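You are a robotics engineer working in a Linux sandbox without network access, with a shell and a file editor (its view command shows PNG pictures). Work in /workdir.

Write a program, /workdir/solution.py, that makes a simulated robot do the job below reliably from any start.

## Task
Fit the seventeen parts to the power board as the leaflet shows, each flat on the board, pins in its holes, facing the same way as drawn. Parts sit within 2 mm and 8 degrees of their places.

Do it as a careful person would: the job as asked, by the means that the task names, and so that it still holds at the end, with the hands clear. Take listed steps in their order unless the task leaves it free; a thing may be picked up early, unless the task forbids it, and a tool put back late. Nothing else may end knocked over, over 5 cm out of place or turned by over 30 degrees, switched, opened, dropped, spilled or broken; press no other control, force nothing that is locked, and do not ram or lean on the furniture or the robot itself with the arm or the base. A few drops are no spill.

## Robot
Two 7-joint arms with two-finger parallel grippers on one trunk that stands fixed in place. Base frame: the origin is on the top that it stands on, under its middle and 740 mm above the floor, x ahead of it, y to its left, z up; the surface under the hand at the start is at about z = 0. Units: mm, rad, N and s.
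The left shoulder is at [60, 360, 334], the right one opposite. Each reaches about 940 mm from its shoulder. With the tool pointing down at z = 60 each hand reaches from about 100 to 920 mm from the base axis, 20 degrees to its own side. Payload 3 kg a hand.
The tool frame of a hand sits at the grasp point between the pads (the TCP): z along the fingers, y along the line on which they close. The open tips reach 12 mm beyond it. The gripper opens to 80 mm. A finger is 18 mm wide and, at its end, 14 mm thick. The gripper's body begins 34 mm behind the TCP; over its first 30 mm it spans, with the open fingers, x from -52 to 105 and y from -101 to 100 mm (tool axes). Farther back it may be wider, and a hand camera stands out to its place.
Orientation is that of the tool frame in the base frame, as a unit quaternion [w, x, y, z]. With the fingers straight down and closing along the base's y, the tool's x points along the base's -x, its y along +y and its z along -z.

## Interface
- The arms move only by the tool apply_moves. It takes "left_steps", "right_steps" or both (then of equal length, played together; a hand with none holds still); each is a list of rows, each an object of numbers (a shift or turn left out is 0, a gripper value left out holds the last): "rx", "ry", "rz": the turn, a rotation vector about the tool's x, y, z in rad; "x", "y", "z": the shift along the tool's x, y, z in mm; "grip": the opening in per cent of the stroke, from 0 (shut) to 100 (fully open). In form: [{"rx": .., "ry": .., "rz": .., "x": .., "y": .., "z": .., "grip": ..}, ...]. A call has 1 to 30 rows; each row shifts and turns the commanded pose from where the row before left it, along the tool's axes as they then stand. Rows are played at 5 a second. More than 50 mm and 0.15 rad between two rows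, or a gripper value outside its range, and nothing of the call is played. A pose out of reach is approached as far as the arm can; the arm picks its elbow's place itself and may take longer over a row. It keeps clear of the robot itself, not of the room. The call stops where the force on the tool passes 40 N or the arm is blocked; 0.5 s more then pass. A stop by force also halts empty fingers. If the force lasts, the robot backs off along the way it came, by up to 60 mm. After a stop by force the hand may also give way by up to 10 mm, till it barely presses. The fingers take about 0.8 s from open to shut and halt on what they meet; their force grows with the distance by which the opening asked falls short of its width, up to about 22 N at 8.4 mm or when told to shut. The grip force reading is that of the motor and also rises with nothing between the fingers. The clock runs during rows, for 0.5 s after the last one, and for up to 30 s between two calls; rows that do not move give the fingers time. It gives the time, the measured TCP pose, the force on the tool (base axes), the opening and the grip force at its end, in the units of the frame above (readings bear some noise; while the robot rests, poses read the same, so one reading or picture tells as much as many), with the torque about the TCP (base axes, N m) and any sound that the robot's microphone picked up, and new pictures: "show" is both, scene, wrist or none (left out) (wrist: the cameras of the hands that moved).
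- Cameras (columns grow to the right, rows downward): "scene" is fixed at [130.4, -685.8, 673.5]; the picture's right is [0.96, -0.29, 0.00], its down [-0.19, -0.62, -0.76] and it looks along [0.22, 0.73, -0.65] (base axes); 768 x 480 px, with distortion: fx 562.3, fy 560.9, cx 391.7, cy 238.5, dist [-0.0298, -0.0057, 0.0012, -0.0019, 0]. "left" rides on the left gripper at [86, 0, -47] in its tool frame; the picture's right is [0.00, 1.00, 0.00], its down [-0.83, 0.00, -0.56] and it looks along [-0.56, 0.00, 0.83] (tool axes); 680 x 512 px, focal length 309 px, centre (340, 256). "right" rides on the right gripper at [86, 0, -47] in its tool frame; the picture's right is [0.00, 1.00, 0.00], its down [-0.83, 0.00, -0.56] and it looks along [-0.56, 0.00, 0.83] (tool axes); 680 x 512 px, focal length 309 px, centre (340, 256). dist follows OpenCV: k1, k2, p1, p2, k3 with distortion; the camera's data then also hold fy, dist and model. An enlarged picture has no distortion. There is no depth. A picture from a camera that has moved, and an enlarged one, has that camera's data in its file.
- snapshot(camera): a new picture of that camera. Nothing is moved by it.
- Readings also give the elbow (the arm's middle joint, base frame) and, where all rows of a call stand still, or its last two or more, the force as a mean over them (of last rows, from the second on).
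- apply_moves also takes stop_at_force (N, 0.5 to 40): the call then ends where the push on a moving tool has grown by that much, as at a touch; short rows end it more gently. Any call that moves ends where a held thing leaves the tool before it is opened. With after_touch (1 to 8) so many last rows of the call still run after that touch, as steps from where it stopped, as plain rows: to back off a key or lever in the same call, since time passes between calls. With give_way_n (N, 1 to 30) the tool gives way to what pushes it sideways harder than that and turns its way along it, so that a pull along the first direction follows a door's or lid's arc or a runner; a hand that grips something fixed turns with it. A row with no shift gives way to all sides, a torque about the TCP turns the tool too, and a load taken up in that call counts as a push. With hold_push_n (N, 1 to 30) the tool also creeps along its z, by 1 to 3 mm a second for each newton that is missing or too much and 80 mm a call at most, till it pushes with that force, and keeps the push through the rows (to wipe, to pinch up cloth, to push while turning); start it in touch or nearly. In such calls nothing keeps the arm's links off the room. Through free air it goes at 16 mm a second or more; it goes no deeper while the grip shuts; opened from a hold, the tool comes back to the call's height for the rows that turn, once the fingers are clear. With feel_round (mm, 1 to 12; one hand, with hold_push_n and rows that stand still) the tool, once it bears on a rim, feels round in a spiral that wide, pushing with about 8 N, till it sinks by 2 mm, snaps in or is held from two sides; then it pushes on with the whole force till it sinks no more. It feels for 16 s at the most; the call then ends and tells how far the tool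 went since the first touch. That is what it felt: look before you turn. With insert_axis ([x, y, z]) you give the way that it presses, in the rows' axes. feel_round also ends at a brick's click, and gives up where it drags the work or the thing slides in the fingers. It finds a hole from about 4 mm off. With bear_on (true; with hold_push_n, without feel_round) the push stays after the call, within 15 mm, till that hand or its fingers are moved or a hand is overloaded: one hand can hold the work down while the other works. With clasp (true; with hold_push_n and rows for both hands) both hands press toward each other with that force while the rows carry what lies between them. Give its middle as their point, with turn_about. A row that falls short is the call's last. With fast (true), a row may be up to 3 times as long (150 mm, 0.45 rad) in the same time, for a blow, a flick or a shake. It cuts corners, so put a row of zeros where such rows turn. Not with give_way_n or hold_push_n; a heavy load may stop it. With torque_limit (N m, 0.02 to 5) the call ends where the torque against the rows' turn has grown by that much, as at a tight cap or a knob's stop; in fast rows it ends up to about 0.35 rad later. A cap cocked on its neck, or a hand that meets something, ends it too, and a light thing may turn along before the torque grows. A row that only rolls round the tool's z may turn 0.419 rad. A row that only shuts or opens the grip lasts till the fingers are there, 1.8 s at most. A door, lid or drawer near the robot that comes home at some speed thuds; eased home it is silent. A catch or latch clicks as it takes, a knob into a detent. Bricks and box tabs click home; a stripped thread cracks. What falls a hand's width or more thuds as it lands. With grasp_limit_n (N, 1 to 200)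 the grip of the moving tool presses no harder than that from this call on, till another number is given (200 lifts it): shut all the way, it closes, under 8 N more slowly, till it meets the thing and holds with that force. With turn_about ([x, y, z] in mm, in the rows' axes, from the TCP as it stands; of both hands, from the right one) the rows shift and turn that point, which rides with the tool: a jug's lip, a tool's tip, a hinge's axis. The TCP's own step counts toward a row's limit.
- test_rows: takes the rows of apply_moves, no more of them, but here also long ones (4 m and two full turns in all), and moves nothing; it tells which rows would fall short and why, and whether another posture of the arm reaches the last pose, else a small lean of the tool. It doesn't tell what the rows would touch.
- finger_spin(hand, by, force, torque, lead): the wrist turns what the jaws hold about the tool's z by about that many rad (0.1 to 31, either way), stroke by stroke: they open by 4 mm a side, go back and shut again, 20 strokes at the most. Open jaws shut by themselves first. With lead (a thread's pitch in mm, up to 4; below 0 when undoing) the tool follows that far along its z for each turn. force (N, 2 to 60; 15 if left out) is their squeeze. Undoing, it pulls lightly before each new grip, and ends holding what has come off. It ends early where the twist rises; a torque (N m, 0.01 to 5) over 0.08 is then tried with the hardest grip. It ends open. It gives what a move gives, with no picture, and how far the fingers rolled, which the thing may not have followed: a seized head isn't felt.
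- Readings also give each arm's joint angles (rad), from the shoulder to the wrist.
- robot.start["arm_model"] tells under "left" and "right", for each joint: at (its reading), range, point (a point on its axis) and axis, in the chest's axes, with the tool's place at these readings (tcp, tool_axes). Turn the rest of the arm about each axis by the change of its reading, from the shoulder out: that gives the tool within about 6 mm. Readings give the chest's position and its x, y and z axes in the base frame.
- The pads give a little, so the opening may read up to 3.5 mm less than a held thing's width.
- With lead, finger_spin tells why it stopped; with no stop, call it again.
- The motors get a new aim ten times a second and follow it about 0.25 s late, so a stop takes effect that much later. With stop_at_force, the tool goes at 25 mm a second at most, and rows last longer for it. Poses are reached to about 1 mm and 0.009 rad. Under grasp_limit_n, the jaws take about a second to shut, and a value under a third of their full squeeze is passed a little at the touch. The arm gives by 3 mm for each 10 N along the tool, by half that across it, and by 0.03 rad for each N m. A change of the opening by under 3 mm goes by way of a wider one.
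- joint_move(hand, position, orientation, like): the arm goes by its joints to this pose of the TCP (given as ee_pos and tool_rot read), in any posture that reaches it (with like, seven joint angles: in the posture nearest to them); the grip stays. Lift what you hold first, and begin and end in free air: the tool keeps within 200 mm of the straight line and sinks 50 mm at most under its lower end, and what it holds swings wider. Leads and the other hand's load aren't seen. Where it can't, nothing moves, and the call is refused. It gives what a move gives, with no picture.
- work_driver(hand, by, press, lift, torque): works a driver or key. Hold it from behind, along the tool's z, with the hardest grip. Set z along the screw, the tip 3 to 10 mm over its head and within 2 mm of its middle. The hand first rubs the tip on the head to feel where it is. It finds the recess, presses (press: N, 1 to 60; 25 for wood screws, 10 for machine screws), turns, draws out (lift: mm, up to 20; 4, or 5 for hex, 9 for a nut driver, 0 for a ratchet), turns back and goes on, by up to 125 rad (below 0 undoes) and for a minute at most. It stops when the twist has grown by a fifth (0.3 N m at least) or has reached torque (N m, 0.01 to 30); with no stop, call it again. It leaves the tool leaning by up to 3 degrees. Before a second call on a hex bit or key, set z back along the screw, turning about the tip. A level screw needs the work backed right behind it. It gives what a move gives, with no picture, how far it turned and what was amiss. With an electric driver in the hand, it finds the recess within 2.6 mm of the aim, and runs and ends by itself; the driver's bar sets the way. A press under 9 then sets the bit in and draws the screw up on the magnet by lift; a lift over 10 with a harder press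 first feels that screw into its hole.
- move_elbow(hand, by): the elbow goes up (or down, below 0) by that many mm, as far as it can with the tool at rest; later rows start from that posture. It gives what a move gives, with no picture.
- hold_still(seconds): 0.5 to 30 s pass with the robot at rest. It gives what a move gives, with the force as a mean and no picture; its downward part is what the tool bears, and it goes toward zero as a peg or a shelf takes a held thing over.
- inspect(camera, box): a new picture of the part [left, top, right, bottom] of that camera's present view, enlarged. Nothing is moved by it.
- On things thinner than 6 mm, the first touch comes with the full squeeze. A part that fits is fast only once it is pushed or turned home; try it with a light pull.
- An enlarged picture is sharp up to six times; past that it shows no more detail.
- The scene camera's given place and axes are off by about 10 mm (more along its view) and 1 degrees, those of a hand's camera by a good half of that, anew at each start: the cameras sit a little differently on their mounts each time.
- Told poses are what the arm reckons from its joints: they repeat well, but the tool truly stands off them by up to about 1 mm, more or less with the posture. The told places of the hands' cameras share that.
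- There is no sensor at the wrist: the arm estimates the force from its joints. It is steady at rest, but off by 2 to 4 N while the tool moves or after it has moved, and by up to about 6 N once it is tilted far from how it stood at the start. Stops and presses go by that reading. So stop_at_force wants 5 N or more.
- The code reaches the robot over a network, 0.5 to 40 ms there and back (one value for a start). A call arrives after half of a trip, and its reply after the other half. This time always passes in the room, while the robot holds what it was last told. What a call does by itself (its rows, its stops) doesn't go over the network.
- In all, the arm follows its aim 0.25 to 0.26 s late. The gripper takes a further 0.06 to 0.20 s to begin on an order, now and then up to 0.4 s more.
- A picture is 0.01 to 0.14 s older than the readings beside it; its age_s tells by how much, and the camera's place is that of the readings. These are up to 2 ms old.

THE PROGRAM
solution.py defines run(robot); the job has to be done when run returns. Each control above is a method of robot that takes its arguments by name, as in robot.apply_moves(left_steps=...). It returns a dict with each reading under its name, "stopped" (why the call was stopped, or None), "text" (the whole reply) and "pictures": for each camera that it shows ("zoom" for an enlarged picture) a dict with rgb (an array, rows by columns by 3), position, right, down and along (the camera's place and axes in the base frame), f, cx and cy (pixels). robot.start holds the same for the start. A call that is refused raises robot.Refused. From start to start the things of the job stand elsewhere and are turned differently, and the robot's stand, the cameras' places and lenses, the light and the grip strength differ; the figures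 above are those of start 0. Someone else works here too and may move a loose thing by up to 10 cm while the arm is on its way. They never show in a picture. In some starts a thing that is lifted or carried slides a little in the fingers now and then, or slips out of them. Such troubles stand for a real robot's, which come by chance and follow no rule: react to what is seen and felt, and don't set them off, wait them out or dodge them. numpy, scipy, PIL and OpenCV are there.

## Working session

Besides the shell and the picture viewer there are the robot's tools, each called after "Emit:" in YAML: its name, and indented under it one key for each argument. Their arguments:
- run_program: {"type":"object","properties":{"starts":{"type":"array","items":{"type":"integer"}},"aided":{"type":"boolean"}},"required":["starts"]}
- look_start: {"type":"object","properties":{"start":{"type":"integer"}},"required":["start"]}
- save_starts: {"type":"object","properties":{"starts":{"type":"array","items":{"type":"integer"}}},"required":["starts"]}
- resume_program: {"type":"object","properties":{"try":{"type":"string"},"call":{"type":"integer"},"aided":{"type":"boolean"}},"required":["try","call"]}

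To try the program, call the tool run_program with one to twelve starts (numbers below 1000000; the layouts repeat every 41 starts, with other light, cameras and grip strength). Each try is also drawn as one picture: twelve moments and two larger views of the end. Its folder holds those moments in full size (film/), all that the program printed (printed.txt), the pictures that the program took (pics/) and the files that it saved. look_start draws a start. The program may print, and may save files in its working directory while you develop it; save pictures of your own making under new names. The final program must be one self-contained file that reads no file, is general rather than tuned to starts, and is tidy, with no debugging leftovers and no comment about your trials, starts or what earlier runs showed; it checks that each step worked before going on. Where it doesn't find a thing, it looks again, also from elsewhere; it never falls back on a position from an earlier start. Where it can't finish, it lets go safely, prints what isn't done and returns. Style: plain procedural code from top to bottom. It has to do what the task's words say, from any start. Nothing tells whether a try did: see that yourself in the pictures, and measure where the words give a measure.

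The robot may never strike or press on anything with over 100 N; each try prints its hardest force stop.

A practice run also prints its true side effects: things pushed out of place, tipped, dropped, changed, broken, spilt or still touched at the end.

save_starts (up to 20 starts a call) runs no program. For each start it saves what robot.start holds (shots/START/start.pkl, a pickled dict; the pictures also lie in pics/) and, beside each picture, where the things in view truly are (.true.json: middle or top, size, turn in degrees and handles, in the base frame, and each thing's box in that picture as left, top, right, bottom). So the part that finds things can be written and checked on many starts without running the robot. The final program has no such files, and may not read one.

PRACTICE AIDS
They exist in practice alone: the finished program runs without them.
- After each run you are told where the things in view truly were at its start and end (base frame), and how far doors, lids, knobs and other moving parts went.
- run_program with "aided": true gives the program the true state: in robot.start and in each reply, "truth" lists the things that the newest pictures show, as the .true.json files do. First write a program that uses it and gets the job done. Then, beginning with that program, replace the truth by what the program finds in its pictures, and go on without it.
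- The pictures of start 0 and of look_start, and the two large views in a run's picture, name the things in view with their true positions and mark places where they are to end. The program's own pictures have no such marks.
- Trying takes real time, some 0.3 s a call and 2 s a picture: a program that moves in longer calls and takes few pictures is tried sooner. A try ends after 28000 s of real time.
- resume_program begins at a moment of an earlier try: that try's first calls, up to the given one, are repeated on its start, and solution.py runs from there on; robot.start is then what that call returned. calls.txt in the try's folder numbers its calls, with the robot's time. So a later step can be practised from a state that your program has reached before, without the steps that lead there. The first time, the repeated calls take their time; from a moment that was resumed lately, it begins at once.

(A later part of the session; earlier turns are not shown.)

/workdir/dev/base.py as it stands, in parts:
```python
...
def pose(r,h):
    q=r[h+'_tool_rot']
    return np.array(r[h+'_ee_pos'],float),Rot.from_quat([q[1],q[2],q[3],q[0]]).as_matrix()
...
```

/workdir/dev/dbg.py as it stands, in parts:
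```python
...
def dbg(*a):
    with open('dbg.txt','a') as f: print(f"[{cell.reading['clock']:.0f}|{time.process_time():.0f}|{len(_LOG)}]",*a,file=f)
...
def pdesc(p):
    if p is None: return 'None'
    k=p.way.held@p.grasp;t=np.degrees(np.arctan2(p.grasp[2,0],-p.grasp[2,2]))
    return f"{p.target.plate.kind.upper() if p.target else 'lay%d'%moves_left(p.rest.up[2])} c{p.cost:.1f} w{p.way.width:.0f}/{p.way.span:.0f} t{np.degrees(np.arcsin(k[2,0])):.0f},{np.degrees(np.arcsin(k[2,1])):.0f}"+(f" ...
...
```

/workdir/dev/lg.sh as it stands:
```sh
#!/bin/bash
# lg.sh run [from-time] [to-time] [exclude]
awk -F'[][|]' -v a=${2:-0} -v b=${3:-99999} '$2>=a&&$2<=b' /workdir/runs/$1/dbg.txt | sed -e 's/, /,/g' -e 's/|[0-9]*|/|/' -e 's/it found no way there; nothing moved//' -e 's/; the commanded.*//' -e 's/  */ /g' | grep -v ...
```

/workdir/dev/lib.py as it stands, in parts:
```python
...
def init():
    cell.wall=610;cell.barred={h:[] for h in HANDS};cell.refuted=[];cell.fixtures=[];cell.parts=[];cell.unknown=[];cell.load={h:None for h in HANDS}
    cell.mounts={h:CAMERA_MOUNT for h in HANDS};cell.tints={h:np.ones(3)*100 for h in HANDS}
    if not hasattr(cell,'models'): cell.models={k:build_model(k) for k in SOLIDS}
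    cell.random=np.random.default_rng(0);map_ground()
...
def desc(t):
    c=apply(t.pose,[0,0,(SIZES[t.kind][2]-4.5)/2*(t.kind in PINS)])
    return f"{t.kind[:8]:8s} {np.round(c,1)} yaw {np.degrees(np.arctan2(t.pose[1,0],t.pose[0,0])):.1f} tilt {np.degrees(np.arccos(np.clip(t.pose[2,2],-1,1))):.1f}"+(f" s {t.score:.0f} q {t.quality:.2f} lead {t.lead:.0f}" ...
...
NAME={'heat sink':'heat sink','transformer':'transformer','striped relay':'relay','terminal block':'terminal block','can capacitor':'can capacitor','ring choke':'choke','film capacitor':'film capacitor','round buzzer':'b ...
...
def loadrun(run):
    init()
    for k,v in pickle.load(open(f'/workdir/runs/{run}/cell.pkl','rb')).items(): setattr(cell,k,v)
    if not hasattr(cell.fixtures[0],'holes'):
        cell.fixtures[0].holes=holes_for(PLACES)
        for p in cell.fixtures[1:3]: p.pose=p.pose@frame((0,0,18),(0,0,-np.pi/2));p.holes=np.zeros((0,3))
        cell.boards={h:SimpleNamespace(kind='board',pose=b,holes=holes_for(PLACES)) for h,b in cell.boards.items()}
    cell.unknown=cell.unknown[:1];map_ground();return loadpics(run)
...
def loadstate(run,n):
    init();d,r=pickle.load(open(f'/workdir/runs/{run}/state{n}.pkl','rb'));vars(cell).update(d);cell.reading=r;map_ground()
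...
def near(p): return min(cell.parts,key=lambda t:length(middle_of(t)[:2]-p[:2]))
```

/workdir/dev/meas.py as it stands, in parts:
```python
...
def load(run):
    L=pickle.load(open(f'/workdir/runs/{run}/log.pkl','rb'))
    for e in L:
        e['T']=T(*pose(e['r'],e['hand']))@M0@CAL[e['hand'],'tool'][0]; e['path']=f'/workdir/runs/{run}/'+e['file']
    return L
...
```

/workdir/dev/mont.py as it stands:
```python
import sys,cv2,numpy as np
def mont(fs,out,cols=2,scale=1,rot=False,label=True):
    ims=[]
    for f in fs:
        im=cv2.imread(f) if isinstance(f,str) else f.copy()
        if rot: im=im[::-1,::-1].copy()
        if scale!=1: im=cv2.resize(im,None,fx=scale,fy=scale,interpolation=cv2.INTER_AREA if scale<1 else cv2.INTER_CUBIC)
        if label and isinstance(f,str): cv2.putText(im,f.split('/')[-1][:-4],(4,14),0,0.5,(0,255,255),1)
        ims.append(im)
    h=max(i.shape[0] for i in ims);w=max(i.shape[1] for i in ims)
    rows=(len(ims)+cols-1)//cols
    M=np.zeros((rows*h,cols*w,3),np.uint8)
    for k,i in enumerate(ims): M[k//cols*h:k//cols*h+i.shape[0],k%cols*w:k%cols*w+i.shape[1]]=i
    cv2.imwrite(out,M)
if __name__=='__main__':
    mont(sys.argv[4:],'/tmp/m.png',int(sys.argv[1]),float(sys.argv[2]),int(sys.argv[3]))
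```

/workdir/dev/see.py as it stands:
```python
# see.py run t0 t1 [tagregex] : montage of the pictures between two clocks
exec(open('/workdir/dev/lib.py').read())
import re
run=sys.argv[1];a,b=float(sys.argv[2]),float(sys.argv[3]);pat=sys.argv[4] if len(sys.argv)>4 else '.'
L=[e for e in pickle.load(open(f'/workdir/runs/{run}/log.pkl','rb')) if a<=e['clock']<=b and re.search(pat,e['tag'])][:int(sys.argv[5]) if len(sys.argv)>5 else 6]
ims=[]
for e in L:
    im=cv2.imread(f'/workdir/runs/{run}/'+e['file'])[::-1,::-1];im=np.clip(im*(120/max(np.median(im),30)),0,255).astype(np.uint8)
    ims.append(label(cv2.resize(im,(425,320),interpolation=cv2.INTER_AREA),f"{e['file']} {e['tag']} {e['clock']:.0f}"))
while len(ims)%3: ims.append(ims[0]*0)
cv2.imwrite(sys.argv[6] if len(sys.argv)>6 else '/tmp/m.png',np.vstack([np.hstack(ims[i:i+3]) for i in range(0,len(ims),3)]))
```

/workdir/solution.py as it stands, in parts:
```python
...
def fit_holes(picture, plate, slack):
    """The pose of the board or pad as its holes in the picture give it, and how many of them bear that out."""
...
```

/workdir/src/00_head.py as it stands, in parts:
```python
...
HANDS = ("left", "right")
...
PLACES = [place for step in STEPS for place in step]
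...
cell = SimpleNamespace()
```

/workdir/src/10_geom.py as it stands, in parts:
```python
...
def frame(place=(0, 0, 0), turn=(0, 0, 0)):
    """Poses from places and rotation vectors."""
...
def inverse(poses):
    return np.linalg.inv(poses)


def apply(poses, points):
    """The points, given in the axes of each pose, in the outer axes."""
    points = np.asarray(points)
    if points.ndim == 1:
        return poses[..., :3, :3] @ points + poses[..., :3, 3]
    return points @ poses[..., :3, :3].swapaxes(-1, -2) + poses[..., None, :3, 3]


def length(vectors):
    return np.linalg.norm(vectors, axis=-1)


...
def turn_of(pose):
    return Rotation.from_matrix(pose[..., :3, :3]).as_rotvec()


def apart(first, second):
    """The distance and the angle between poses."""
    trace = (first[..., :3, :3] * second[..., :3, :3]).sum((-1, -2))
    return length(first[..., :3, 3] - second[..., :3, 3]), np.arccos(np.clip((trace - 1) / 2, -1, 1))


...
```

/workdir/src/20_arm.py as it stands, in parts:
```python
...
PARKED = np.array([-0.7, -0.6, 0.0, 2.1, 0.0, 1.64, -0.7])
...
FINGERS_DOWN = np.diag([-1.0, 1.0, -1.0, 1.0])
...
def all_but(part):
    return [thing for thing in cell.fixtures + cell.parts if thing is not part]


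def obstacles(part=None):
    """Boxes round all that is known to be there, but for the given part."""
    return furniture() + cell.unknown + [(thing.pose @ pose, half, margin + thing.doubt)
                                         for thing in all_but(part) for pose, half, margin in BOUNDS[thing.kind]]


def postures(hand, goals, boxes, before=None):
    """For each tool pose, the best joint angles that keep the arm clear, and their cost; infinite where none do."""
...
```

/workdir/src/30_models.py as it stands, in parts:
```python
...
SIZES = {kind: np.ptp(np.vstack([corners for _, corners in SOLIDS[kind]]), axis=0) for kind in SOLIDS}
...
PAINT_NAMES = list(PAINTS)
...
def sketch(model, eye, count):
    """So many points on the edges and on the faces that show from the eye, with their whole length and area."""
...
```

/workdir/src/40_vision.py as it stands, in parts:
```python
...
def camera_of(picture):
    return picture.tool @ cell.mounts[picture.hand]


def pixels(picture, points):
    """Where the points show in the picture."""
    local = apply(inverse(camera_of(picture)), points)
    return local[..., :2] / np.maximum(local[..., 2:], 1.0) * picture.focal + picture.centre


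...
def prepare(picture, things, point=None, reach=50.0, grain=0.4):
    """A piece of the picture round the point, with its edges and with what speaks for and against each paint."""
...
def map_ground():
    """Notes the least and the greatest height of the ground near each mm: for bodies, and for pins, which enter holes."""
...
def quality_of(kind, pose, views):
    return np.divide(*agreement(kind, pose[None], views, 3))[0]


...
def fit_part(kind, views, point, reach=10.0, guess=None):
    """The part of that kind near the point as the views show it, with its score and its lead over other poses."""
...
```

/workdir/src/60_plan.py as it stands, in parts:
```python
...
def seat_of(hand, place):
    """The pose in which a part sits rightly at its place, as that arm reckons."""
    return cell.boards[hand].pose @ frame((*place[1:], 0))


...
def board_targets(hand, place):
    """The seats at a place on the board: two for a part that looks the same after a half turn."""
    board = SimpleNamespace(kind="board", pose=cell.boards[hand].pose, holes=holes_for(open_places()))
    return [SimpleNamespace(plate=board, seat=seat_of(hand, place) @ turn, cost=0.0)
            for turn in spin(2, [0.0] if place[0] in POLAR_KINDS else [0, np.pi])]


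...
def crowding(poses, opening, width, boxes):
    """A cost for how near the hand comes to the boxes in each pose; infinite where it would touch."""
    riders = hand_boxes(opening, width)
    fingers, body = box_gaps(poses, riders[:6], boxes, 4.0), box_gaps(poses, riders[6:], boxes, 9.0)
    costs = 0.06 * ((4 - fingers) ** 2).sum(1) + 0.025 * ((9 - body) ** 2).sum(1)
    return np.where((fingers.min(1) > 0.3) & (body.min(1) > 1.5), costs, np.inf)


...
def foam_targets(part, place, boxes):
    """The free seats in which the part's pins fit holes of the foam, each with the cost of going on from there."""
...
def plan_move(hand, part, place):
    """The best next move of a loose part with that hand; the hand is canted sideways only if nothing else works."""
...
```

View /tmp/m.png

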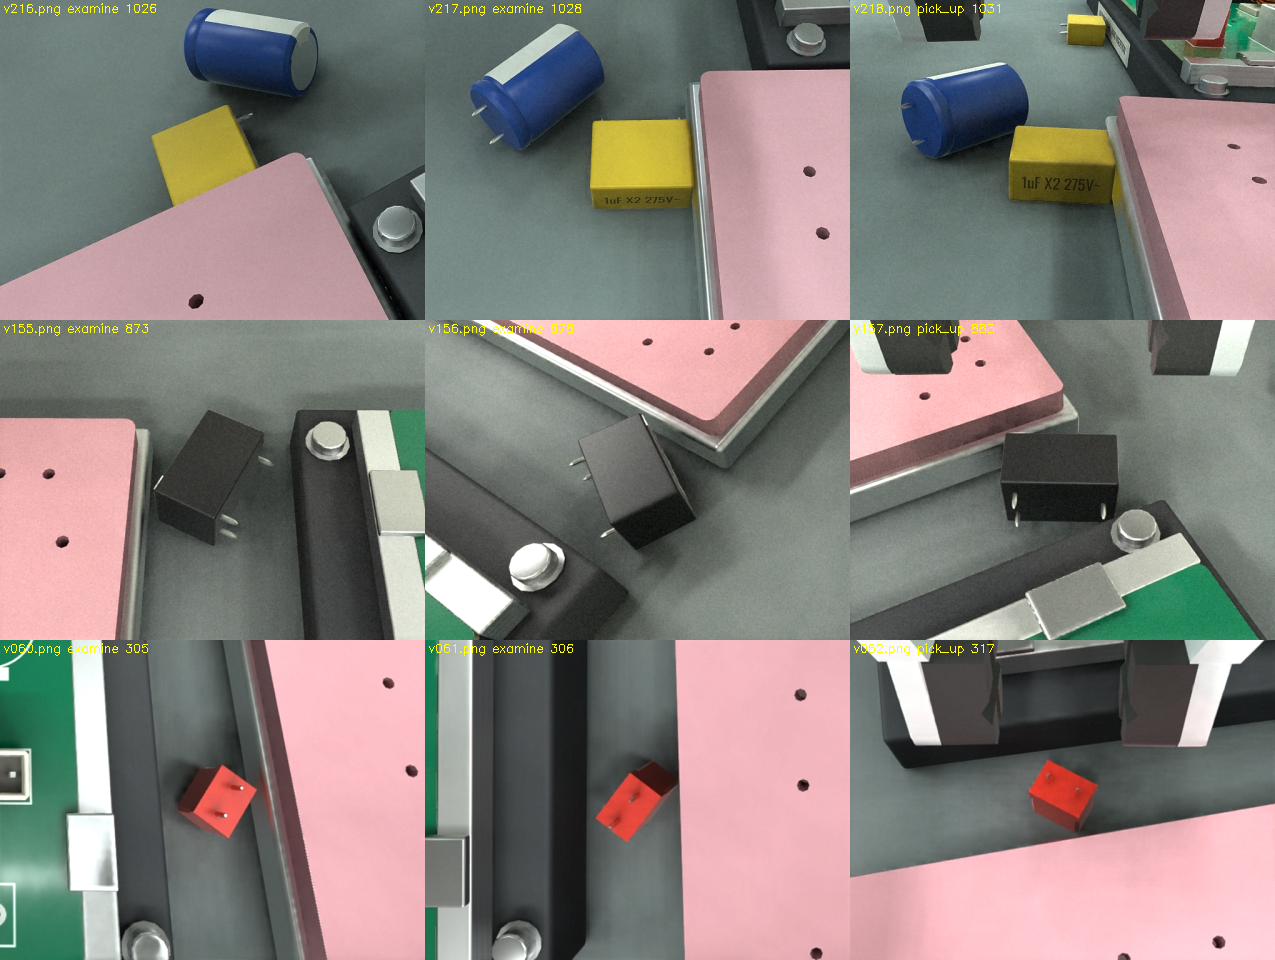

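```bash
cd /workdir; cat > dev/pads.py <<'E'
exec(open('/workdir/dev/lib.py').read())
for d in sorted(glob.glob(f'/workdir/runs/{sys.argv[1]}_start*')):
    L=pickle.load(open(d+'/log.pkl','rb'));last={};out=[]
    for e in L:
        for t in e['truth']:
            if t['name'] not in NAME and len(e['fixtures']):
                c=np.array(t.get('centre',t.get('top',[0,0,0])));k=(t['name'],c[1]>e['fixtures'][0][1,3] if 'foam' in t['name'] or 'pad' in t['name'] else 0)
                if k not in last or length(c-last[k][0])>2 or abs(t.get('yaw',0)-last[k][1])>1.5:
                    f=min(e['fixtures'],key=lambda f:length(f[:2,3]-c[:2]))
                    if k in last or 'foam' in k[0]: out.append(f"{e['clock']:.0f}:{e['tag'][:6]} {k[0][:8]} {c[:2].round().tolist()} y{t.get('yaw',0):.0f} err{(f[:2,3]-c[:2]).round().tolist()}")
                    last[k]=(c,t.get('yaw',0))
    print(d.split('/')[-1],'; '.join(out[:9]))
print({t['name'] for e in L for t in e['truth']})
E
python3 dev/pads.py 014
```

```text
014_start0 
014_start1 
014_start10 
014_start11 
014_start3 
014_start4 
014_start5 
014_start6 
014_start7 
014_start8 
014_start9 
{'wide white socket', 'ring choke', 'round buzzer', 'heat sink', 'terminal block', 'can capacitor', 'film capacitor', 'transformer', 'striped relay'}
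```

```bash
cd /workdir; cat > dev/pads.py <<'E'
exec(open('/workdir/dev/lib.py').read())
from multiprocessing import Pool
def one(d):
    run=d.split('/')[-1];init()
    for k,v in pickle.load(open(d+'/cell.pkl','rb')).items(): setattr(cell,k,v)
    L=pickle.load(open(d+'/log.pkl','rb'));out=[];last={}
    for e in L:
        if e['clock']<110: continue
        c=e['cam'];pic=SimpleNamespace(hand=e['hand'],tool=e['tool'],opening=e['width'],focal=c['f'],centre=np.array([c['cx'],c['cy']])-.5)
        for i in(1,2):
            pad=SimpleNamespace(kind='pad',pose=last.get(i,e['fixtures'][i]),holes=cell.fixtures[i].holes)
            if (np.abs(pixels(pic,apply(pad.pose,pad.holes))-(340,256))<(328,244)).all(1).sum()<4: continue
            pic.rgb=cv2.imread(d+'/'+e['file'])[:,:,::-1]
            p,n=fit_holes(pic,pad,(7,7,.1,1e-4,1e-4,.05))
            if n>=4 and (i not in last or apart(p,last[i])[0]>2.5):
                out.append(f"{e['clock']:.0f}{e['hand'][0]} p{i} {(p-e['fixtures'][i])[:2,3].round().astype(int).tolist()}y{np.degrees(turn_of(p@inverse(e['fixtures'][i]))[2]):.0f}n{n}".replace(', ',','));last[i]=p
    return run+' '+'; '.join(out[:14])
print('\n'.join(Pool(2).map(one,sorted(glob.glob(f'/workdir/runs/{sys.argv[1]}_start*')),1)))
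E
time python3 dev/pads.py 014
```

```text
014_start0 137r p2 [0,-1]y0n9; 321l p1 [-1,-1]y-0n7; 993l p2 [-21,9]y-0n8
014_start1 178l p2 [1,-2]y0n8; 302l p2 [-11,3]y1n4; 605l p2 [-9,-1]y1n4; 661r p1 [1,1]y0n4; 788r p1 [-1,2]y0n20; 811r p1 [1,0]y0n4; 1127l p2 [-10,3]y1n5; 1157l p1 [0,5]y0n14; 1185l p2 [-9,0]y1n10; 1257r p2 [-9,3]y1n6; 1266r p1 [-2,0]y0n4; 1278r p1 [-2,-3]y0n5; 1317r p2 [-12,5]y1n12
014_start10 133r p2 [2,-1]y-0n4; 340r p1 [1,-1]y0n11; 392r p1 [-2,0]y-0n9; 456l p2 [-1,0]y0n5; 526l p1 [0,-1]y-1n10; 572l p1 [-8,-3]y-1n4; 822l p1 [-4,-2]y0n5; 918r p1 [-5,0]y1n13; 1280r p1 [-3,-2]y1n6
014_start11 149r p2 [-1,0]y0n9; 329l p1 [0,1]y0n9; 690r p1 [-3,1]y1n4; 1056l p1 [-4,5]y2n23; 1100l p1 [-15,1]y-1n4; 1144l p1 [-26,0]y1n4; 1168r p1 [-19,0]y0n4; 1169r p1 [-22,-5]y1n4; 1186r p1 [-16,0]y-1n4; 1222l p1 [-25,0]y1n4; 1357r p1 [-24,-5]y1n4
014_start3 166l p2 [-1,0]y0n17; 582l p2 [2,0]y0n4; 791r p1 [-2,0]y-0n10; 813r p1 [2,-1]y0n12; 857r p1 [-3,-3]y-1n4; 878r p1 [-6,0]y-0n4; 972r p2 [5,-1]y0n5; 1008r p2 [2,-2]y0n4; 1274r p1 [-4,-6]y-0n4
014_start4 197l p2 [-2,-1]y-0n7; 222r p1 [0,3]y-0n10; 239r p1 [0,0]y-0n13; 248r p2 [1,2]y0n5; 335l p2 [-1,-1]y-0n18; 820l p1 [2,2]y-1n5; 854r p1 [-1,3]y-0n4; 932l p1 [1,1]y-1n7; 1168r p2 [0,2]y1n7; 1275r p1 [-2,4]y-0n4; 1316r p2 [3,-1]y-0n4; 1322r p2 [-1,0]y0n6; 1361l p1 [1,1]y-0n5
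014_start5 142l p2 [-1,-1]y-0n15; 327r p1 [0,-1]y0n14; 565l p1 [-3,1]y-1n4; 844l p1 [-1,4]y-0n5; 884r p1 [-1,1]y-1n10; 1044r p2 [1,2]y0n5
014_start6 152l p2 [-1,0]y0n4; 312l p1 [1,-1]y0n4; 322l p1 [-2,-3]y0n17; 330r p1 [0,0]y-0n16; 418l p1 [0,-3]y0n4; 509r p2 [1,-3]y-0n8; 516r p1 [3,-2]y0n6; 529l p1 [0,-2]y0n5; 540r p1 [0,0]y-0n15; 559l p2 [-1,0]y-0n14; 621l p1 [-1,-3]y0n11; 633r p1 [-1,0]y0n9; 734r p1 [4,0]y-0n10; 749l p1 [0,0]y-0n11
014_start7 173l p2 [0,0]y-0n4; 254r p1 [0,-1]y-0n19; 404r p2 [-4,1]y0n4; 406r p2 [-1,0]y-0n8; 705l p1 [-2,-5]y-1n8; 765r p1 [0,-2]y-0n10; 978r p2 [-3,2]y-0n11; 1048r p2 [-1,-1]y-0n6; 1083r p1 [1,1]y-0n17
014_start8 132l p2 [1,-1]y-0n4; 170r p1 [0,0]y-0n9; 445r p2 [-2,1]y-0n6; 806l p2 [0,0]y-0n12; 1177r p2 [0,3]y-0n7; 1330l p2 [0,0]y0n5
014_start9 186r p1 [0,0]y0n4; 207r p2 [0,-2]y0n6; 270r p2 [0,1]y0n4; 626r p1 [-9,-2]y-1n4; 866r p1 [-10,0]y-1n22; 1005l p1 [-11,-7]y-1n7; 1017l p1 [-13,-12]y-1n6; 1021l p1 [-10,-3]y-1n13; 1088r p1 [-9,1]y-1n4
real	0m29.201s
user	0m52.568s
sys	0m0.846s
```

```bash
cd /workdir; dev/lg.sh 014_start1 614 760 'measure_hold|fit_holes|REFUSED|low_way' | head -24; echo; dev/lg.sh 014_start4 807 930 'measure_hold|fit_holes|REFUSED|low_way' | head -22
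```

```text
[614|118] is_seated True [0.48,0.49] ERR[0.3,0.0,1.4]t0y0
[614|118] fill ==== True ('terminal block',-16,-52)
[614|118] -- move 433 termin[375,295,9]t177y-70
[633|120] examine True r termin[375,294,9]t178y-68 q0.62 l20 moved [1.0,3.0] ERR[-1.0,0.2,-0.0]t-2y1
[644|121] pick_up True #442 lay2 c19.2 w23/25 t-22,-0>48 q[0.65] w22.0
[644|122] plan_end lay2 c15.0 w22/22 t-21,0>48
[655|122] set_down True termin[324,271,25]t90y-150
[655|122] -- move 461 termin[324,271,25]t90y-150
[661|124] examine True r termin[325,268,25]t91y-150 q0.43 l17 moved [3.0,1.0] ERR[-0.6,-1.4,-0.4]t1y-1
[672|125] pick_up True #465 lay2 c15.3 w23/23 t1,-1>0 q[0.69] w22.2
[672|126] plan_end lay2 c14.2 w23/23 t1,-0>-0
[679|126] set_down True termin[324,272,25]t90y-180
[679|126] -- move 479 termin[324,272,25]t90y-180
[685|128] examine True r termin[325,269,25]t90y177 q0.53 l31 moved [3.0,4.0] ERR[-0.3,-0.1,-0.5]t-0y-3
[696|129] pick_up True #483 lay2 c16.4 w23/23 t-30,-2>-30 q[0.62] w22.2
[696|130] plan_end lay2 c14.2 w23/23 t-31,-2>-30
[702|130] set_down True termin[304,272,25]t90y-180
[702|130] -- move 498 termin[304,272,25]t90y-180
[710|132] examine True r termin[306,272,25]t91y180 q0.46 l20 moved [1.0,3.0] ERR[-0.3,-0.3,-0.3]t1y-0
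[720|133] pick_up True #503 lay2 c16.4 w23/23 t36,3>38 q[0.65] w22.2
[720|134] plan_end lay2 c14.2 w23/23 t36,3>38
[726|134] set_down True termin[304,271,25]t90y-180
[726|134] -- move 517 termin[304,271,25]t90y-180
[739|136] examine True l termin[304,272,25]t94y178 q0.66 l43 moved [1.0,5.0] ERR[-0.3,0.1,-0.1]t4y-2

[807|125] is_seated True [0.53,0.2] ERR[-2.1,0.3,-2.2]t0y0
[807|125] fill ==== True ('terminal block',-92,-52)
[807|125] -- move 501 termin[214,121,24]t90y150
[820|127] examine True l termin[214,120,25]t91y151 q0.66 l57 moved [1.0,1.0] ERR[0.1,-0.9,-0.5]t1y1
[832|128] pick_up True #508 lay2 c16.0 w23/23 t42,-0>41 q[0.76] w22.0
[832|129] plan_end lay2 c14.2 w22/22 t42,-0>42
[839|129] set_down True termin[194,141,24]t90y-150
[839|129] -- move 524 termin[194,141,24]t90y-150
[854|131] examine True r termin[193,144,24]t88y-150 q0.47 l53 moved [3.0,3.0] ERR[-0.9,1.6,-0.6]t-2y1
[865|132] pick_up True #531 lay2 c15.4 w23/23 t-17,-2>-19 q[0.4] w22.0
[865|133] plan_end lay2 c14.2 w22/22 t-16,-2>-18
[872|133] set_down True termin[194,141,24]t90y-150
[872|133] -- move 546 termin[258,-272,24]t89y-177
[878|135] examine True r termin[258,-273,25]t89y-177 q0.61 l54 moved [2.0,1.0] ERR[-0.1,-1.1,-0.5]t-1y1
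[886|136] pick_up True #551 lay2 c18.3 w23/24 t45,0>45 q[0.59] w22.0
[886|137] plan_end lay2 c14.2 w22/22 t47,-2>46
[899|137] set_down True termin[273,181,24]t90y151
[899|137] -- move 571 termin[273,181,24]t90y151
[906|139] examine True r termin[274,183,24]t90y152 q0.66 l55 moved [2.0,2.0] ERR[-1.9,0.9,-0.9]t0y1
[915|140] pick_up True #575 lay2 c14.9 w23/23 t-8,1>-8 q[0.58] w22.0
[915|141] plan_end lay2 c14.2 w22/22 t-8,1>-8
[921|141] set_down True termin[274,182,24]t90y150
```

```bash
cd /workdir; cat > /tmp/p5.py <<'E'
exec(open('/workdir/dev/lib.py').read())
for run,n,xy,pl in(('014_start1',461,(324,271),PLACES[5]),('014_start4',524,(194,141),PLACES[4])):
    loadstate(run,n);p=near(xy);B=obstacles(p)
    print([len(f.holes) for f in cell.fixtures],[f.pose[:2,3] for f in cell.fixtures])
    T=foam_targets(p,pl,B);print(len(T),[round(t.cost,1) for t in T])
    for h in HANDS: print(h,pdesc(plan_move(h,p,pl)))
    kind=p.kind
    for turn, hand in itertools.product(range(4), HANDS):
        grasp = frame((0, 0, SIZES[kind][2] + 3), (0, 0, turn * np.pi / 2)) @ FINGERS_DOWN
        width = SIZES[kind][1 - turn % 2];goals=np.array([t.seat for t in board_targets(hand,pl)])@grasp
        print(turn,hand,crowding(goals,width+5,width,B),postures(hand,goals,B,PARKED)[1],goals[0,:3,3])
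E
python3 /tmp/p5.py
```

```text
[41, 23, 18, 0] [array([264.58,  69.73]), array([263.45, 330.94]), array([ 265.04, -192.  ]), array([426.  , 150.62])]
6 [np.float64(7.5), np.float64(7.5), np.float64(7.4), np.float64(7.4), np.float64(10.3), np.float64(10.3)]
left lay2 c15.9 w23/23 t-26,-0>-26
right lay2 c15.1 w23/23 t-4,-0>-4
0 left [0.] [4.05] [212.68 123.68  45.6 ]
0 right [0.] [1.43] [211.92 123.19  43.03]
1 left [inf] [4.05] [212.68 123.68  45.6 ]
1 right [inf] [0.98] [211.92 123.19  43.03]
2 left [0.] [4.47] [212.68 123.68  45.6 ]
2 right [0.] [0.98] [211.92 123.19  43.03]
3 left [inf] [4.05] [212.68 123.68  45.6 ]
3 right [inf] [0.98] [211.92 123.19  43.03]
[41, 23, 18, 0] [array([214.95, -79.78]), array([213.65, 181.24]), array([ 199.89, -333.24]), array([383.45, -58.82])]
2 [np.float64(9.2), np.float64(8.8)]
left lay2 c16.5 w23/23 t-30,0>-30
right lay2 c15.2 w23/23 t-15,0>-15
0 left [inf] [1.11] [162.61 -63.84  44.02]
0 right [inf] [3.11] [163.18 -63.79  40.72]
1 left [0.] [2.1] [162.61 -63.84  44.02]
1 right [0.] [2.73] [163.18 -63.79  40.72]
2 left [inf] [1.51] [162.61 -63.84  44.02]
2 right [inf] [2.73] [163.18 -63.79  40.72]
3 left [0.] [1.11] [162.61 -63.84  44.02]
3 right [0.] [2.73] [163.18 -63.79  40.72]
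```

```bash
cd /workdir; dev/lg.sh 014_start9 600 800 'REFUSED|low_way|find_way' 150 | head -48
```

```text
[604|115] feel_for_holes [-12. -0.5 -4.3] F[2.1,-3.2,9.6] 
[605|116] measure_hold [0.49,0.49,0.45] [-0.0,-0.0,-0.1,0.1,-0.4,-0.0] ERR[0.6,0.4,1.2]t0y0
[608|116] touch_down [-0.8 0.7 5.1] F[2.1,0.9,2.0] stop
[625|116] feel_for_holes [-0.8 3.3 -0.4] F[-0.9,-0.2,8.2] 
[626|116] insert FAILED
[626|117] measure_hold [0.49,0.49,0.41] [-0.1,0.0,-0.0,-0.0,-0.4,0.0] ERR[0.9,-0.5,1.0]t3y-0
[626|117] plan_end PAD c9.8 w22/22 t52,0>-32 l6
[627|118] fit_holes 0 [0. 0. 0.]
[627|119] measure_hold [0.51,0.51,0.44] [-0.0,0.0,-0.0,0.0,-0.2,-0.0] ERR[1.1,0.3,0.9]t3y-0
[631|119] touch_down [ 1.5 -0.2 5.4] F[-0.9,-1.0,2.4] stop
[648|119] feel_for_holes [0. 3.8 0. ] F[-2.6,-1.7,9.1] 
[650|120] measure_hold [0.52,0.52,0.45] [-0.0,0.0,0.0,-0.0,-0.0,-0.0] ERR[1.0,0.4,0.5]t3y-0
[653|120] touch_down [ 1. -1.1 5.7] F[1.0,-0.3,2.6] stop
[670|120] feel_for_holes [ 0.4 2.8 -0.5] F[-3.8,0.1,9.0] 
[671|120] insert FAILED
[671|121] measure_hold [0.45,0.45,0.42] [-0.0,-0.0,-0.0,-0.0,-0.1,-0.0] ERR[1.1,-0.4,0.7]t3y-0
[671|121] plan_end PAD c9.8 w22/22 t52,0>-32 l6
[673|122] fit_holes 0 [0. 0. 0.]
[673|123] measure_hold [0.46,0.46,0.44] [-0.0,0.0,0.1,-0.0,0.1,-0.0] ERR[1.0,-0.2,0.7]t3y-0
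[676|123] touch_down [ 0.9 -0.1 5.5] F[-0.8,1.4,0.9] stop
[694|123] feel_for_holes [-0.3 3.2 -0.3] F[-2.2,-2.1,8.1] 
[695|124] measure_hold [0.4,0.42,0.39] [-0.0,-0.0,0.0,0.0,-0.1,-0.0] ERR[1.2,0.3,0.5]t4y-0
[697|124] touch_down [ 1.1 -1.2 -2.8] F[-0.1,-0.8,2.7] stop
[699|124] touch_down [ 2.3 -0.9 5.2] F[-0.3,-0.2,3.2] stop
[716|124] feel_for_holes [-3.5 0. 0.3] F[2.7,-2.6,8.0] 
[717|124] insert FAILED
[717|125] measure_hold [0.45,0.47,0.45] [-0.0,-0.0,0.0,0.0,0.1,-0.0] ERR[1.1,0.2,-0.0]t4y-1
[717|125] plan_end PAD c11.4 w22/22 t52,0>-35 l3
[726|126] fit_holes 17 [1.7 1.4 0.6]
[726|127] measure_hold [-0.01,-0.03,-0.06] [0.0,0.0,-0.0,0.0,-0.1,-0.0] ERR[0.6,0.2,-0.0]t2y-0
[731|127] touch_down [-0.4 1. 0.8] F[0.9,-1.1,3.4] 
[731|128] measure_hold [0.04,0.04,0.12] [0.0,-0.0,0.0,0.0,0.0,-0.0] ERR[0.3,-0.0,0.8]t2y-0
[734|129] is_seated True [0.76,0.56] ERR[1.2,-0.1,0.9]t0y-0
[734|129] -- move 503 termin[371,-392,27]t0y90
[736|129] pick_up False #503 BOARD c3.6 w13/13 t-0,-0>-0 l0 q[] w27.0
[736|129] -- move 504 termin[371,-392,27]t0y90
[745|132] examine True r termin[369,-393,27]t1y89 q0.60 l14 moved [2.0,1.0] ERR[-1.0,-0.8,0.5]t1y-1
[758|133] pick_up True #512 BOARD c5.2 w13/13 t0,-0>-0 l0 q[0.79] w12.2
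[758|134] measure_hold [0.49,0.49,0.49] [-0.3,-0.1,-0.8,-0.0,-0.2,0.0] ERR[0.4,0.6,0.3]t1y0
[758|134] plan_end BOARD c2.2 w13/13 t1,-1>0 l-0
[758|134] insert FAILED
[758|135] measure_hold [0.48,0.49,0.45] [0.1,-0.0,-0.1,-0.0,-0.1,0.0] ERR[-0.6,0.5,0.4]t0y0
[758|135] plan_end PAD c9.0 w13/13 t1,-1>0 l-0
[770|136] fit_holes 0 [0. 0. 0.]
[770|137] measure_hold [0.51,0.5,0.49] [0.1,0.0,-0.0,-0.0,0.2,0.0] ERR[-0.5,0.4,0.6]t0y0
[774|137] touch_down [0.3 0. 6.3] F[-1.6,1.6,2.4] stop
[791|137] feel_for_holes [0.2 3.2 0. ] F[-1.7,-2.1,7.9] 
[792|138] measure_hold [0.52,0.52,0.52] [0.1,-0.0,-0.1,-0.0,0.0,0.0] ERR[0.6,0.4,0.3]t-1y0
```

```bash
cd /workdir; python3 dev/see.py 014_start9 620 690 'insert|measure' 6
```

```text
(no output)
```

View /tmp/m.png

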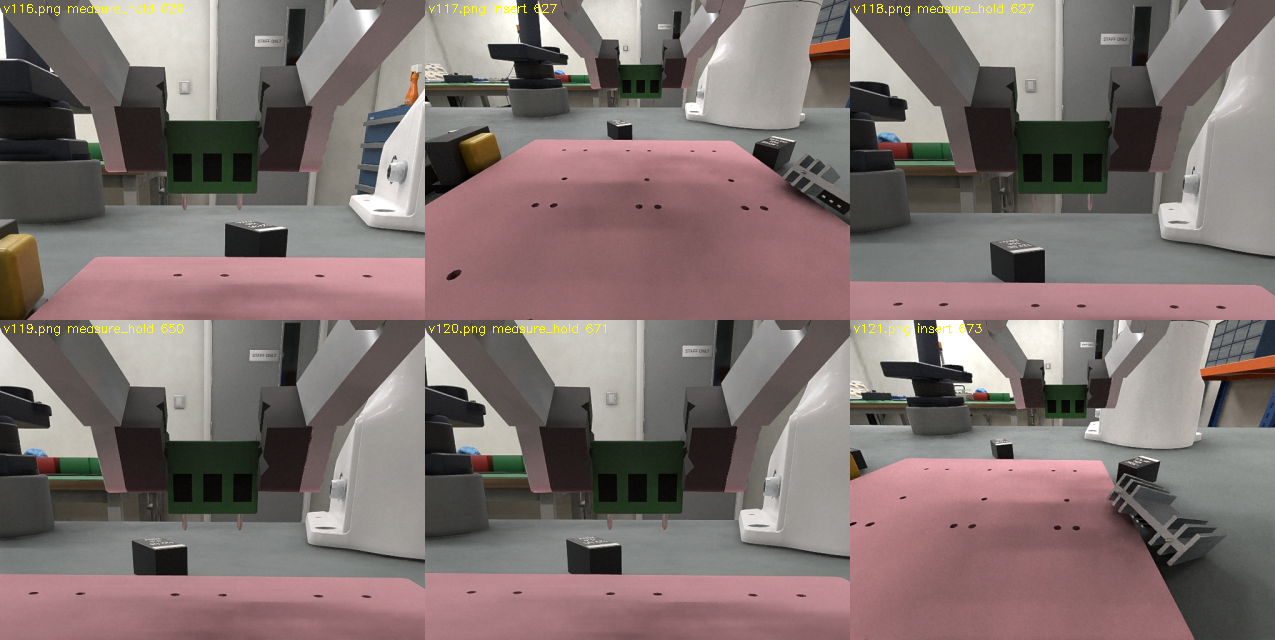

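```bash
cd /workdir; cat > dev/feels.py <<'E'
import sys,glob,re
for d in sorted(glob.glob(f'/workdir/runs/{sys.argv[1]}_start*')):
    plan=td=fh=mv=mh='';new=False
    for l in open(d+'/dbg.txt'):
        t=l[1:].split('|')[0];l=re.sub(r' +',' ',l.split('] ',1)[1].strip().replace(', ',',')).replace('[ ','[')
        if l.startswith('-- move'): mv=l.split(' ',3)[3][:5]
        if l.startswith('plan_end'): p=l.split();plan=' '.join(p[1:2]+[x.split('>')[-1] for x in p[4:]]);new=True
        if l.startswith('fit_holes'): fh=l[10:]
        if l.startswith('measure_hold'): mh=l.split('ERR')[-1] if 'ERR' in l else ''
        if l.startswith('touch_down'): td=l[11:].split(' F')[0]
        if l.startswith('feel') and new and not fh.startswith('0'): print(d.split('start')[-1],t,mv,plan,'H',fh,'E',mh,'T',td,'F',l[15:].split(' F')[0]);new=False
E
python3 dev/feels.py 014
```

```text
1 283 white PAD -18 l0 H 9 [0.4 -0.6 0.6] E [0.7,-1.0,2.3]t-17y0 T [-0. 0.5 6.6] F [-2. 1.1 -6.1]
1 554 termi PAD -43 l6 H 3 [-0.4 2.6 0.4] E [-0.1,-0.6,0.7]t1y-1 T [-0.2 -1. 5. ] F [0.3 3.5 -0.1]
1 1152 relay BOARD -29 l0 H 17 [-0.6 -1.4 -0.1] E [-0.8,-0.4,0.9]t0y-1 T [-0.2 -0.2 5.5] F [-0.1 1.5 -4.5]
1 1196 choke BOARD -0 l0 H 17 [0.1 0.4 -0. ] E [-0.5,-2.4,-1.2]t-1y-0 T [-0.1 0.6 4.1] F [-0.1 -3.3 -5. ]
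1 1358 film  BOARD 47 l-9 H 10 [0.7 -0.7 0.2] E [-0.7,-1.3,2.8]t0y-1 T [-0.3 -0.1 4.6] F [-0.3 -3.6 -2.2]
10 154 buzze BOARD -23 l0 H 29 [1.2 -0.4 0.9] E [0.4,-0.2,0.9]t-2y-2 T [0. -0.1 5.5] F [-1.7 0.8 -4.7]
10 570 termi PAD -31 l3 H 9 [-1.1 -1.5 -0.2] E [-3.5,0.1,-0.4]t-2y0 T [1.2 -0.4 5.7] F [-7.2 -0.4 -5.4]
10 1317 film  BOARD -46 l6 H 4 [0.7 -1.8 0.8] E [1.6,0.6,1.7]t2y0 T [-0.7 0.1 5. ] F [0.4 2.9 -4.7]
11 235 white BOARD -19 l15 H 20 [-1. 0.2 0.5] E [-0.0,0.2,0.5]t3y1 T [0.6 -0.3 4.5] F [1.9 0.7 -3.3]
11 380 termi PAD -31 l0 H 13 [0. -0. -0.5] E [-3.5,0.4,-0.9]t1y0 T [0.1 -0.3 5.5] F [-1.1 1.7 -4.5]
11 434 termi BOARD -0 l0 H 18 [0.2 0.4 0.4] E [-2.8,0.2,-1.9]t-1y0 T [0.7 -0.3 4.2] F [-2.9 -0.1 -4.3]
11 518 termi PAD -29 l0 H 12 [0. -0.4 -0.6] E [-2.0,-0.6,-0.2]t-0y0 T [0.1 -0.3 6.4] F [-2.5 2.2 -4.7]
11 689 termi PAD -31 l6 H 9 [1.5 0.5 -0.2] E [-1.6,0.2,-0.3]t0y-1 T [0. -0.1 4.9] F [-4.2 0.5 -5.1]
3 835 termi PAD -32 l6 H 12 [2.1 -0.6 0.4] E [-0.1,-0.4,0.9]t-1y-1 T [0.8 0.2 5.1] F [-6.1 -0.5 -5.5]
3 985 termi PAD -41 l3 H 12 [3.5 -0.4 -0.4] E [0.4,0.1,0.6]t-0y-0 T [0.6 -0.5 6.1] F [-0.2 0.4 -5.1]
3 1032 termi BOARD 0 l-0 H 26 [-0.5 1.1 0.2] E [-0.1,0.5,0.7]t-0y0 T [-0.3 -0. 4.5] F [0.4 -2.1 -4.6]
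3 1336 film  BOARD 50 l-6 H 12 [0.2 -0.7 -0.1] E [0.0,0.2,4.6]t-1y-1 T [0.6 0.4 4.6] F [0.3 -2.9 -2.1]
5 400 termi BOARD -31 l9 H 16 [0.2 -0. -0.4] E [-2.4,-0.7,-1.1]t-3y-1 T [-0.3 -0.9 5. ] F [-1.4 0.3 -3.5]
5 556 termi PAD -34 l6 H 12 [-0.3 -0.8 -0.2] E [-1.4,-0.3,-0.2]t0y-0 T [0.1 -0.2 4.7] F [-1.1 2.3 -5. ]
5 915 film  BOARD 46 l-9 H 10 [0.5 -0. 0.1] E [0.5,1.5,-0.6]t-3y1 T [0.8 -0.2 4.4] F [-0.4 0.6 -3.4]
5 960 trans BOARD -11 l0 H 12 [-0.5 0.1 -0.1] E [-1.2,-0.0,-0.8]t0y-0 T [-0.8 0.1 3.6] F [-0.5 0.4 -2.3]
6 230 buzze BOARD -22 l0 H 31 [1. 0.2 -0.6] E [0.4,0.1,0.5]t-1y2 T [0.5 -0. 5.7] F [-1.2 -0.6 -4.6]
7 404 termi PAD -34 l3 H 18 [0.7 -0.4 0.3] E [0.3,-0.4,0.6]t0y-0 T [0.6 -0.4 5.2] F [-2. 0.4 -4.7]
8 667 relay BOARD 41 l-9 H 10 [-0.3 -0.2 -0.7] E [-1.1,-1.3,-0.4]t4y-0 T [0.3 0.1 3.8] F [-0.3 -4.8 -5.3]
9 219 buzze BOARD -23 l0 H 29 [2. 0.6 -0.8] E [0.2,0.5,0.7]t-1y-2 T [0.5 0.1 5.7] F [-2. -0.6 -4.8]
9 374 red s BOARD -33 l12 H 8 [2.1 0. -1.3] E  T [1.1 0. 5. ] F [3.5 0.1 -6.8]
9 604 termi PAD -34 l6 H 12 [1.4 -0.4 0.5] E [-0.1,0.4,0.7]t-2y-0 T [1.6 0.2 5.2] F [-12. -0.5 -4.3]
9 1017 termi BOARD -22 l0 H 21 [0.3 0.1 0.1] E [-0.0,1.6,-0.1]t1y-0 T [-0.9 -0.3 5.3] F [0. 1.4 -4.5]
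```

```bash
cd /workdir; dev/lg.sh 014_start6 234 440 'REFUSED|low_way|find_way' 190 | head -20; python3 dev/see.py 014_start6 270 335 '.' 9
```

```text
[234|51] is_seated True [0.53,0.54] ERR[1.5,0.7,0.1]t0y1
[234|51] fill ==== True ('buzzer',58,0)
[234|51] -- move 156 white [183,-145,7]t176y-29
[242|53] examine True l white [183,-144,7]t179y-30 q0.61 l44 moved [1.0,5.0] ERR[-0.2,-0.0,-0.2]t-1y1
[252|54] pick_up True #160 lay2 c17.8 w22/24 t-22,0>48 q[0.32] w22.7
[252|55] measure_hold [-0.16,-0.18,-0.18] [-0.4,0.1,-0.5,-0.0,0.3,0.0] ERR[0.1,0.8,-0.0]t-0y14
[252|55] plan_end lay2 c15.1 w23/23 t-22,-0>48
[264|55] set_down True white [290,-212,23]t90y59
[264|55] -- move 178 white [290,-212,23]t90y59
[268|57] examine True l white [289,-215,23]t93y56 q0.57 l24 moved [3.0,4.0] ERR[0.3,0.0,0.5]t3y-1
[279|58] pick_up True #182 BOARD c12.4 w22/25 t45,-0>-30 l15 q[0.65] w21.0
[279|59] measure_hold [0.05,0.62,0.66] [2.0,-0.0,2.3,-0.0,-0.5,0.0] ERR[0.2,0.1,-0.5]t-1y1
[279|59] plan_end BOARD c3.7 w22/22 t48,-1>-39 l6
[287|60] fit_holes 14 [ 1.2 0.2 -0.8]
[287|61] measure_hold [-0.04,-0.04,0.21] [-0.6,-1.8,-15.6,0.0,-6.9,-0.0] ERR[9.6,2.6,12.4]t-7y0
[287|61] insert FAILED
[287|62] measure_hold [0.27,0.27,0.23] [-0.1,0.0,-0.2,-0.0,-1.0,0.0] ERR[9.6,2.6,12.6]t-6y0
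[287|62] plan_end None
[290|62] touch_down [-0.4 -0.5 43.6] F[0.6,-0.5,-1.7] stop
[292|62] -- move 202 white [295,-73,44]t2y90
```

View /tmp/m.png

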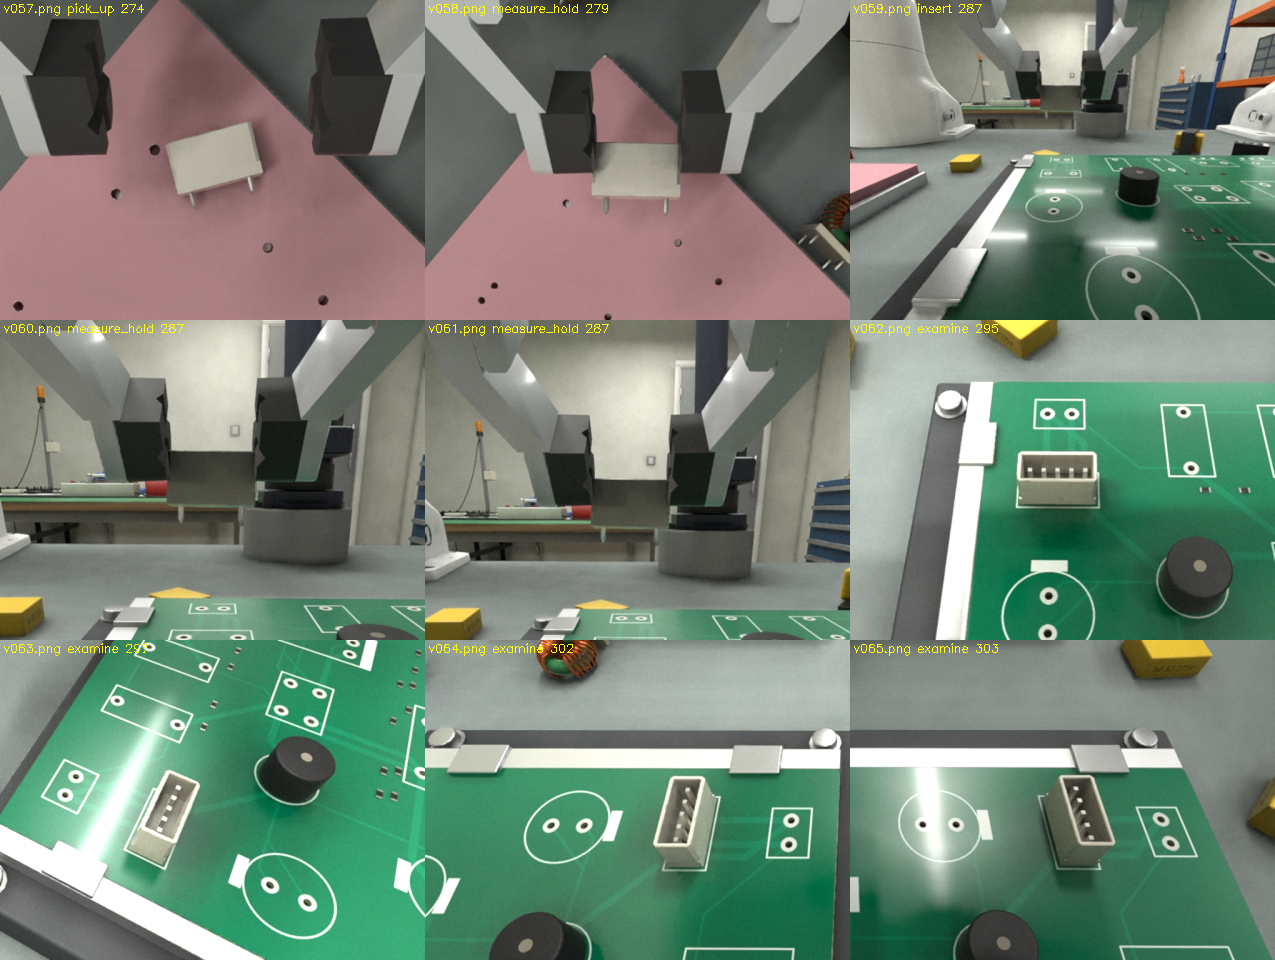

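```bash
cd /workdir; dev/lg.sh 014_start6 292 700 'REFUSED|low_way|find_way' 190 | head -12; cat >> dev/lib.py <<'E'
def at(run,n):
    "picture n of a run with the known things of that moment"
    if getattr(at,'run',None)!=run:
        init()
        for k,v in pickle.load(open(f'/workdir/runs/{run}/cell.pkl','rb')).items(): setattr(cell,k,v)
        at.run=run;at.L=pickle.load(open(f'/workdir/runs/{run}/log.pkl','rb'));map_ground()
    e=at.L[n];c=e['cam'];cell.parts=list(e['parts'])
    if any(np.abs(f.pose-p).max()>.01 for f,p in zip(cell.fixtures,e['fixtures'])):
        for f,p in zip(cell.fixtures,e['fixtures']): f.pose=p
        map_ground()
    return SimpleNamespace(hand=e['hand'],tool=e['tool'],opening=e['width'],focal=c['f'],centre=np.array([c['cx'],c['cy']])-.5,rgb=cv2.imread(f'/workdir/runs/{run}/'+e['file'])[:,:,::-1].copy(),tag=e['tag'],e=e)
E
cat > /tmp/p6.py <<'E'
exec(open('/workdir/dev/lib.py').read())
P=[at('014_start6',n) for n in(62,63,64,65)];pt=P[0].e['point'];part=near(pt)
V=[prepare(p,all_but(part),pt,42) for p in P]
f=fit_part('white socket',V,pt,8);print(desc(f),[round(quality_of(f.kind,f.pose,[v]),2) for v in V])
s=seat_of(P[0].hand,PLACES[1]);print(s[:3,3],[round(quality_of(f.kind,s,[v]),2) for v in V])
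for v in V:
    d=sketch(cell.models[f.kind],apply(inverse(s),camera_of(v)[:3,3]),300);m=d[9]==PAINT_NAMES.index('ivory');uv=pixels(v,apply(s,d[6:9,m].T)).round().astype(int)
    print(np.quantile(cv2.cvtColor(v.colours,cv2.COLOR_RGB2HSV)[uv[:,1],uv[:,0]],[.15,.5,.85],axis=0).T.round(2).tolist())
E
python3 /tmp/p6.py
```

```text
[292|62] -- move 202 white [295,-73,44]t2y90
[365|88] survey 17 missing [] weak [('choke[364,-171,7]t95y-2',0.16)]
[365|88] look_again [295. -73. 44.] 17 new ['film c[213,-172,6]t89y-134','film c[193,-93,6]t93y125','transf[180,69,20]t1y-41','can ca[444,-159,11]t91y-147','can ca[438,-295,11]t91y93','termi
[365|88] examine False l white [295,-73,44]t2y90 q0.20 l1 moved [0.0,0.0] ERR[9.2,2.1,13.5]t2y0
[365|88] -- move 263 white [464,-243,9]t156y86
[464|112] survey 17 missing [] weak [('white [465,-217,8]t162y-88',0.27),('choke[364,-170,7]t93y-2',0.18)]
[464|112] look_again [ 464. -243. 9.] 17 new ['film c[213,-172,6]t90y-159','film c[193,-93,6]t91y-62','transf[180,69,20]t1y-41','can ca[444,-159,11]t89y44','can ca[438,-295,11]t91y94','termi
[464|112] examine False l white [464,-243,9]t156y86 q-0.07 l-11 moved [0.0,0.0] ERR[177.4,-167.4,-16.5]t156y-4
[464|112] -- move 324 white [465,-217,8]t162y-88
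[500|117] look_again [ 465. -217. 8.] 17 new ['white [521,-313,23]t152y150']
[500|117] examine False r white [465,-217,8]t162y-88 q-0.07 l-3 moved [0.0,0.0] ERR[178.0,-142.6,-17.4]t162y2
[500|117] -- move 335 white [521,-313,23]t152y150
white so [286.4 -74.1  29.2] yaw 90.1 tilt 1.1 s 29 q 0.19 lead 1 [np.float64(0.18), np.float64(0.2), np.float64(-0.01), np.float64(0.05)]
[286.68 -74.59  24.82] [np.float64(0.3), np.float64(0.25), np.float64(-0.04), np.float64(-0.01)]
[[24.86, 47.24, 53.07], [0.12, 0.15, 0.16], [0.77, 0.86, 1.47]]
[[22.85, 37.88, 56.04], [0.11, 0.13, 0.14], [1.12, 1.25, 1.91]]
[[25.81, 63.37, 107.78], [0.09, 0.12, 0.17], [0.75, 1.05, 1.55]]
[[26.27, 73.66, 93.18], [0.12, 0.15, 0.17], [0.62, 0.7, 1.31]]
```

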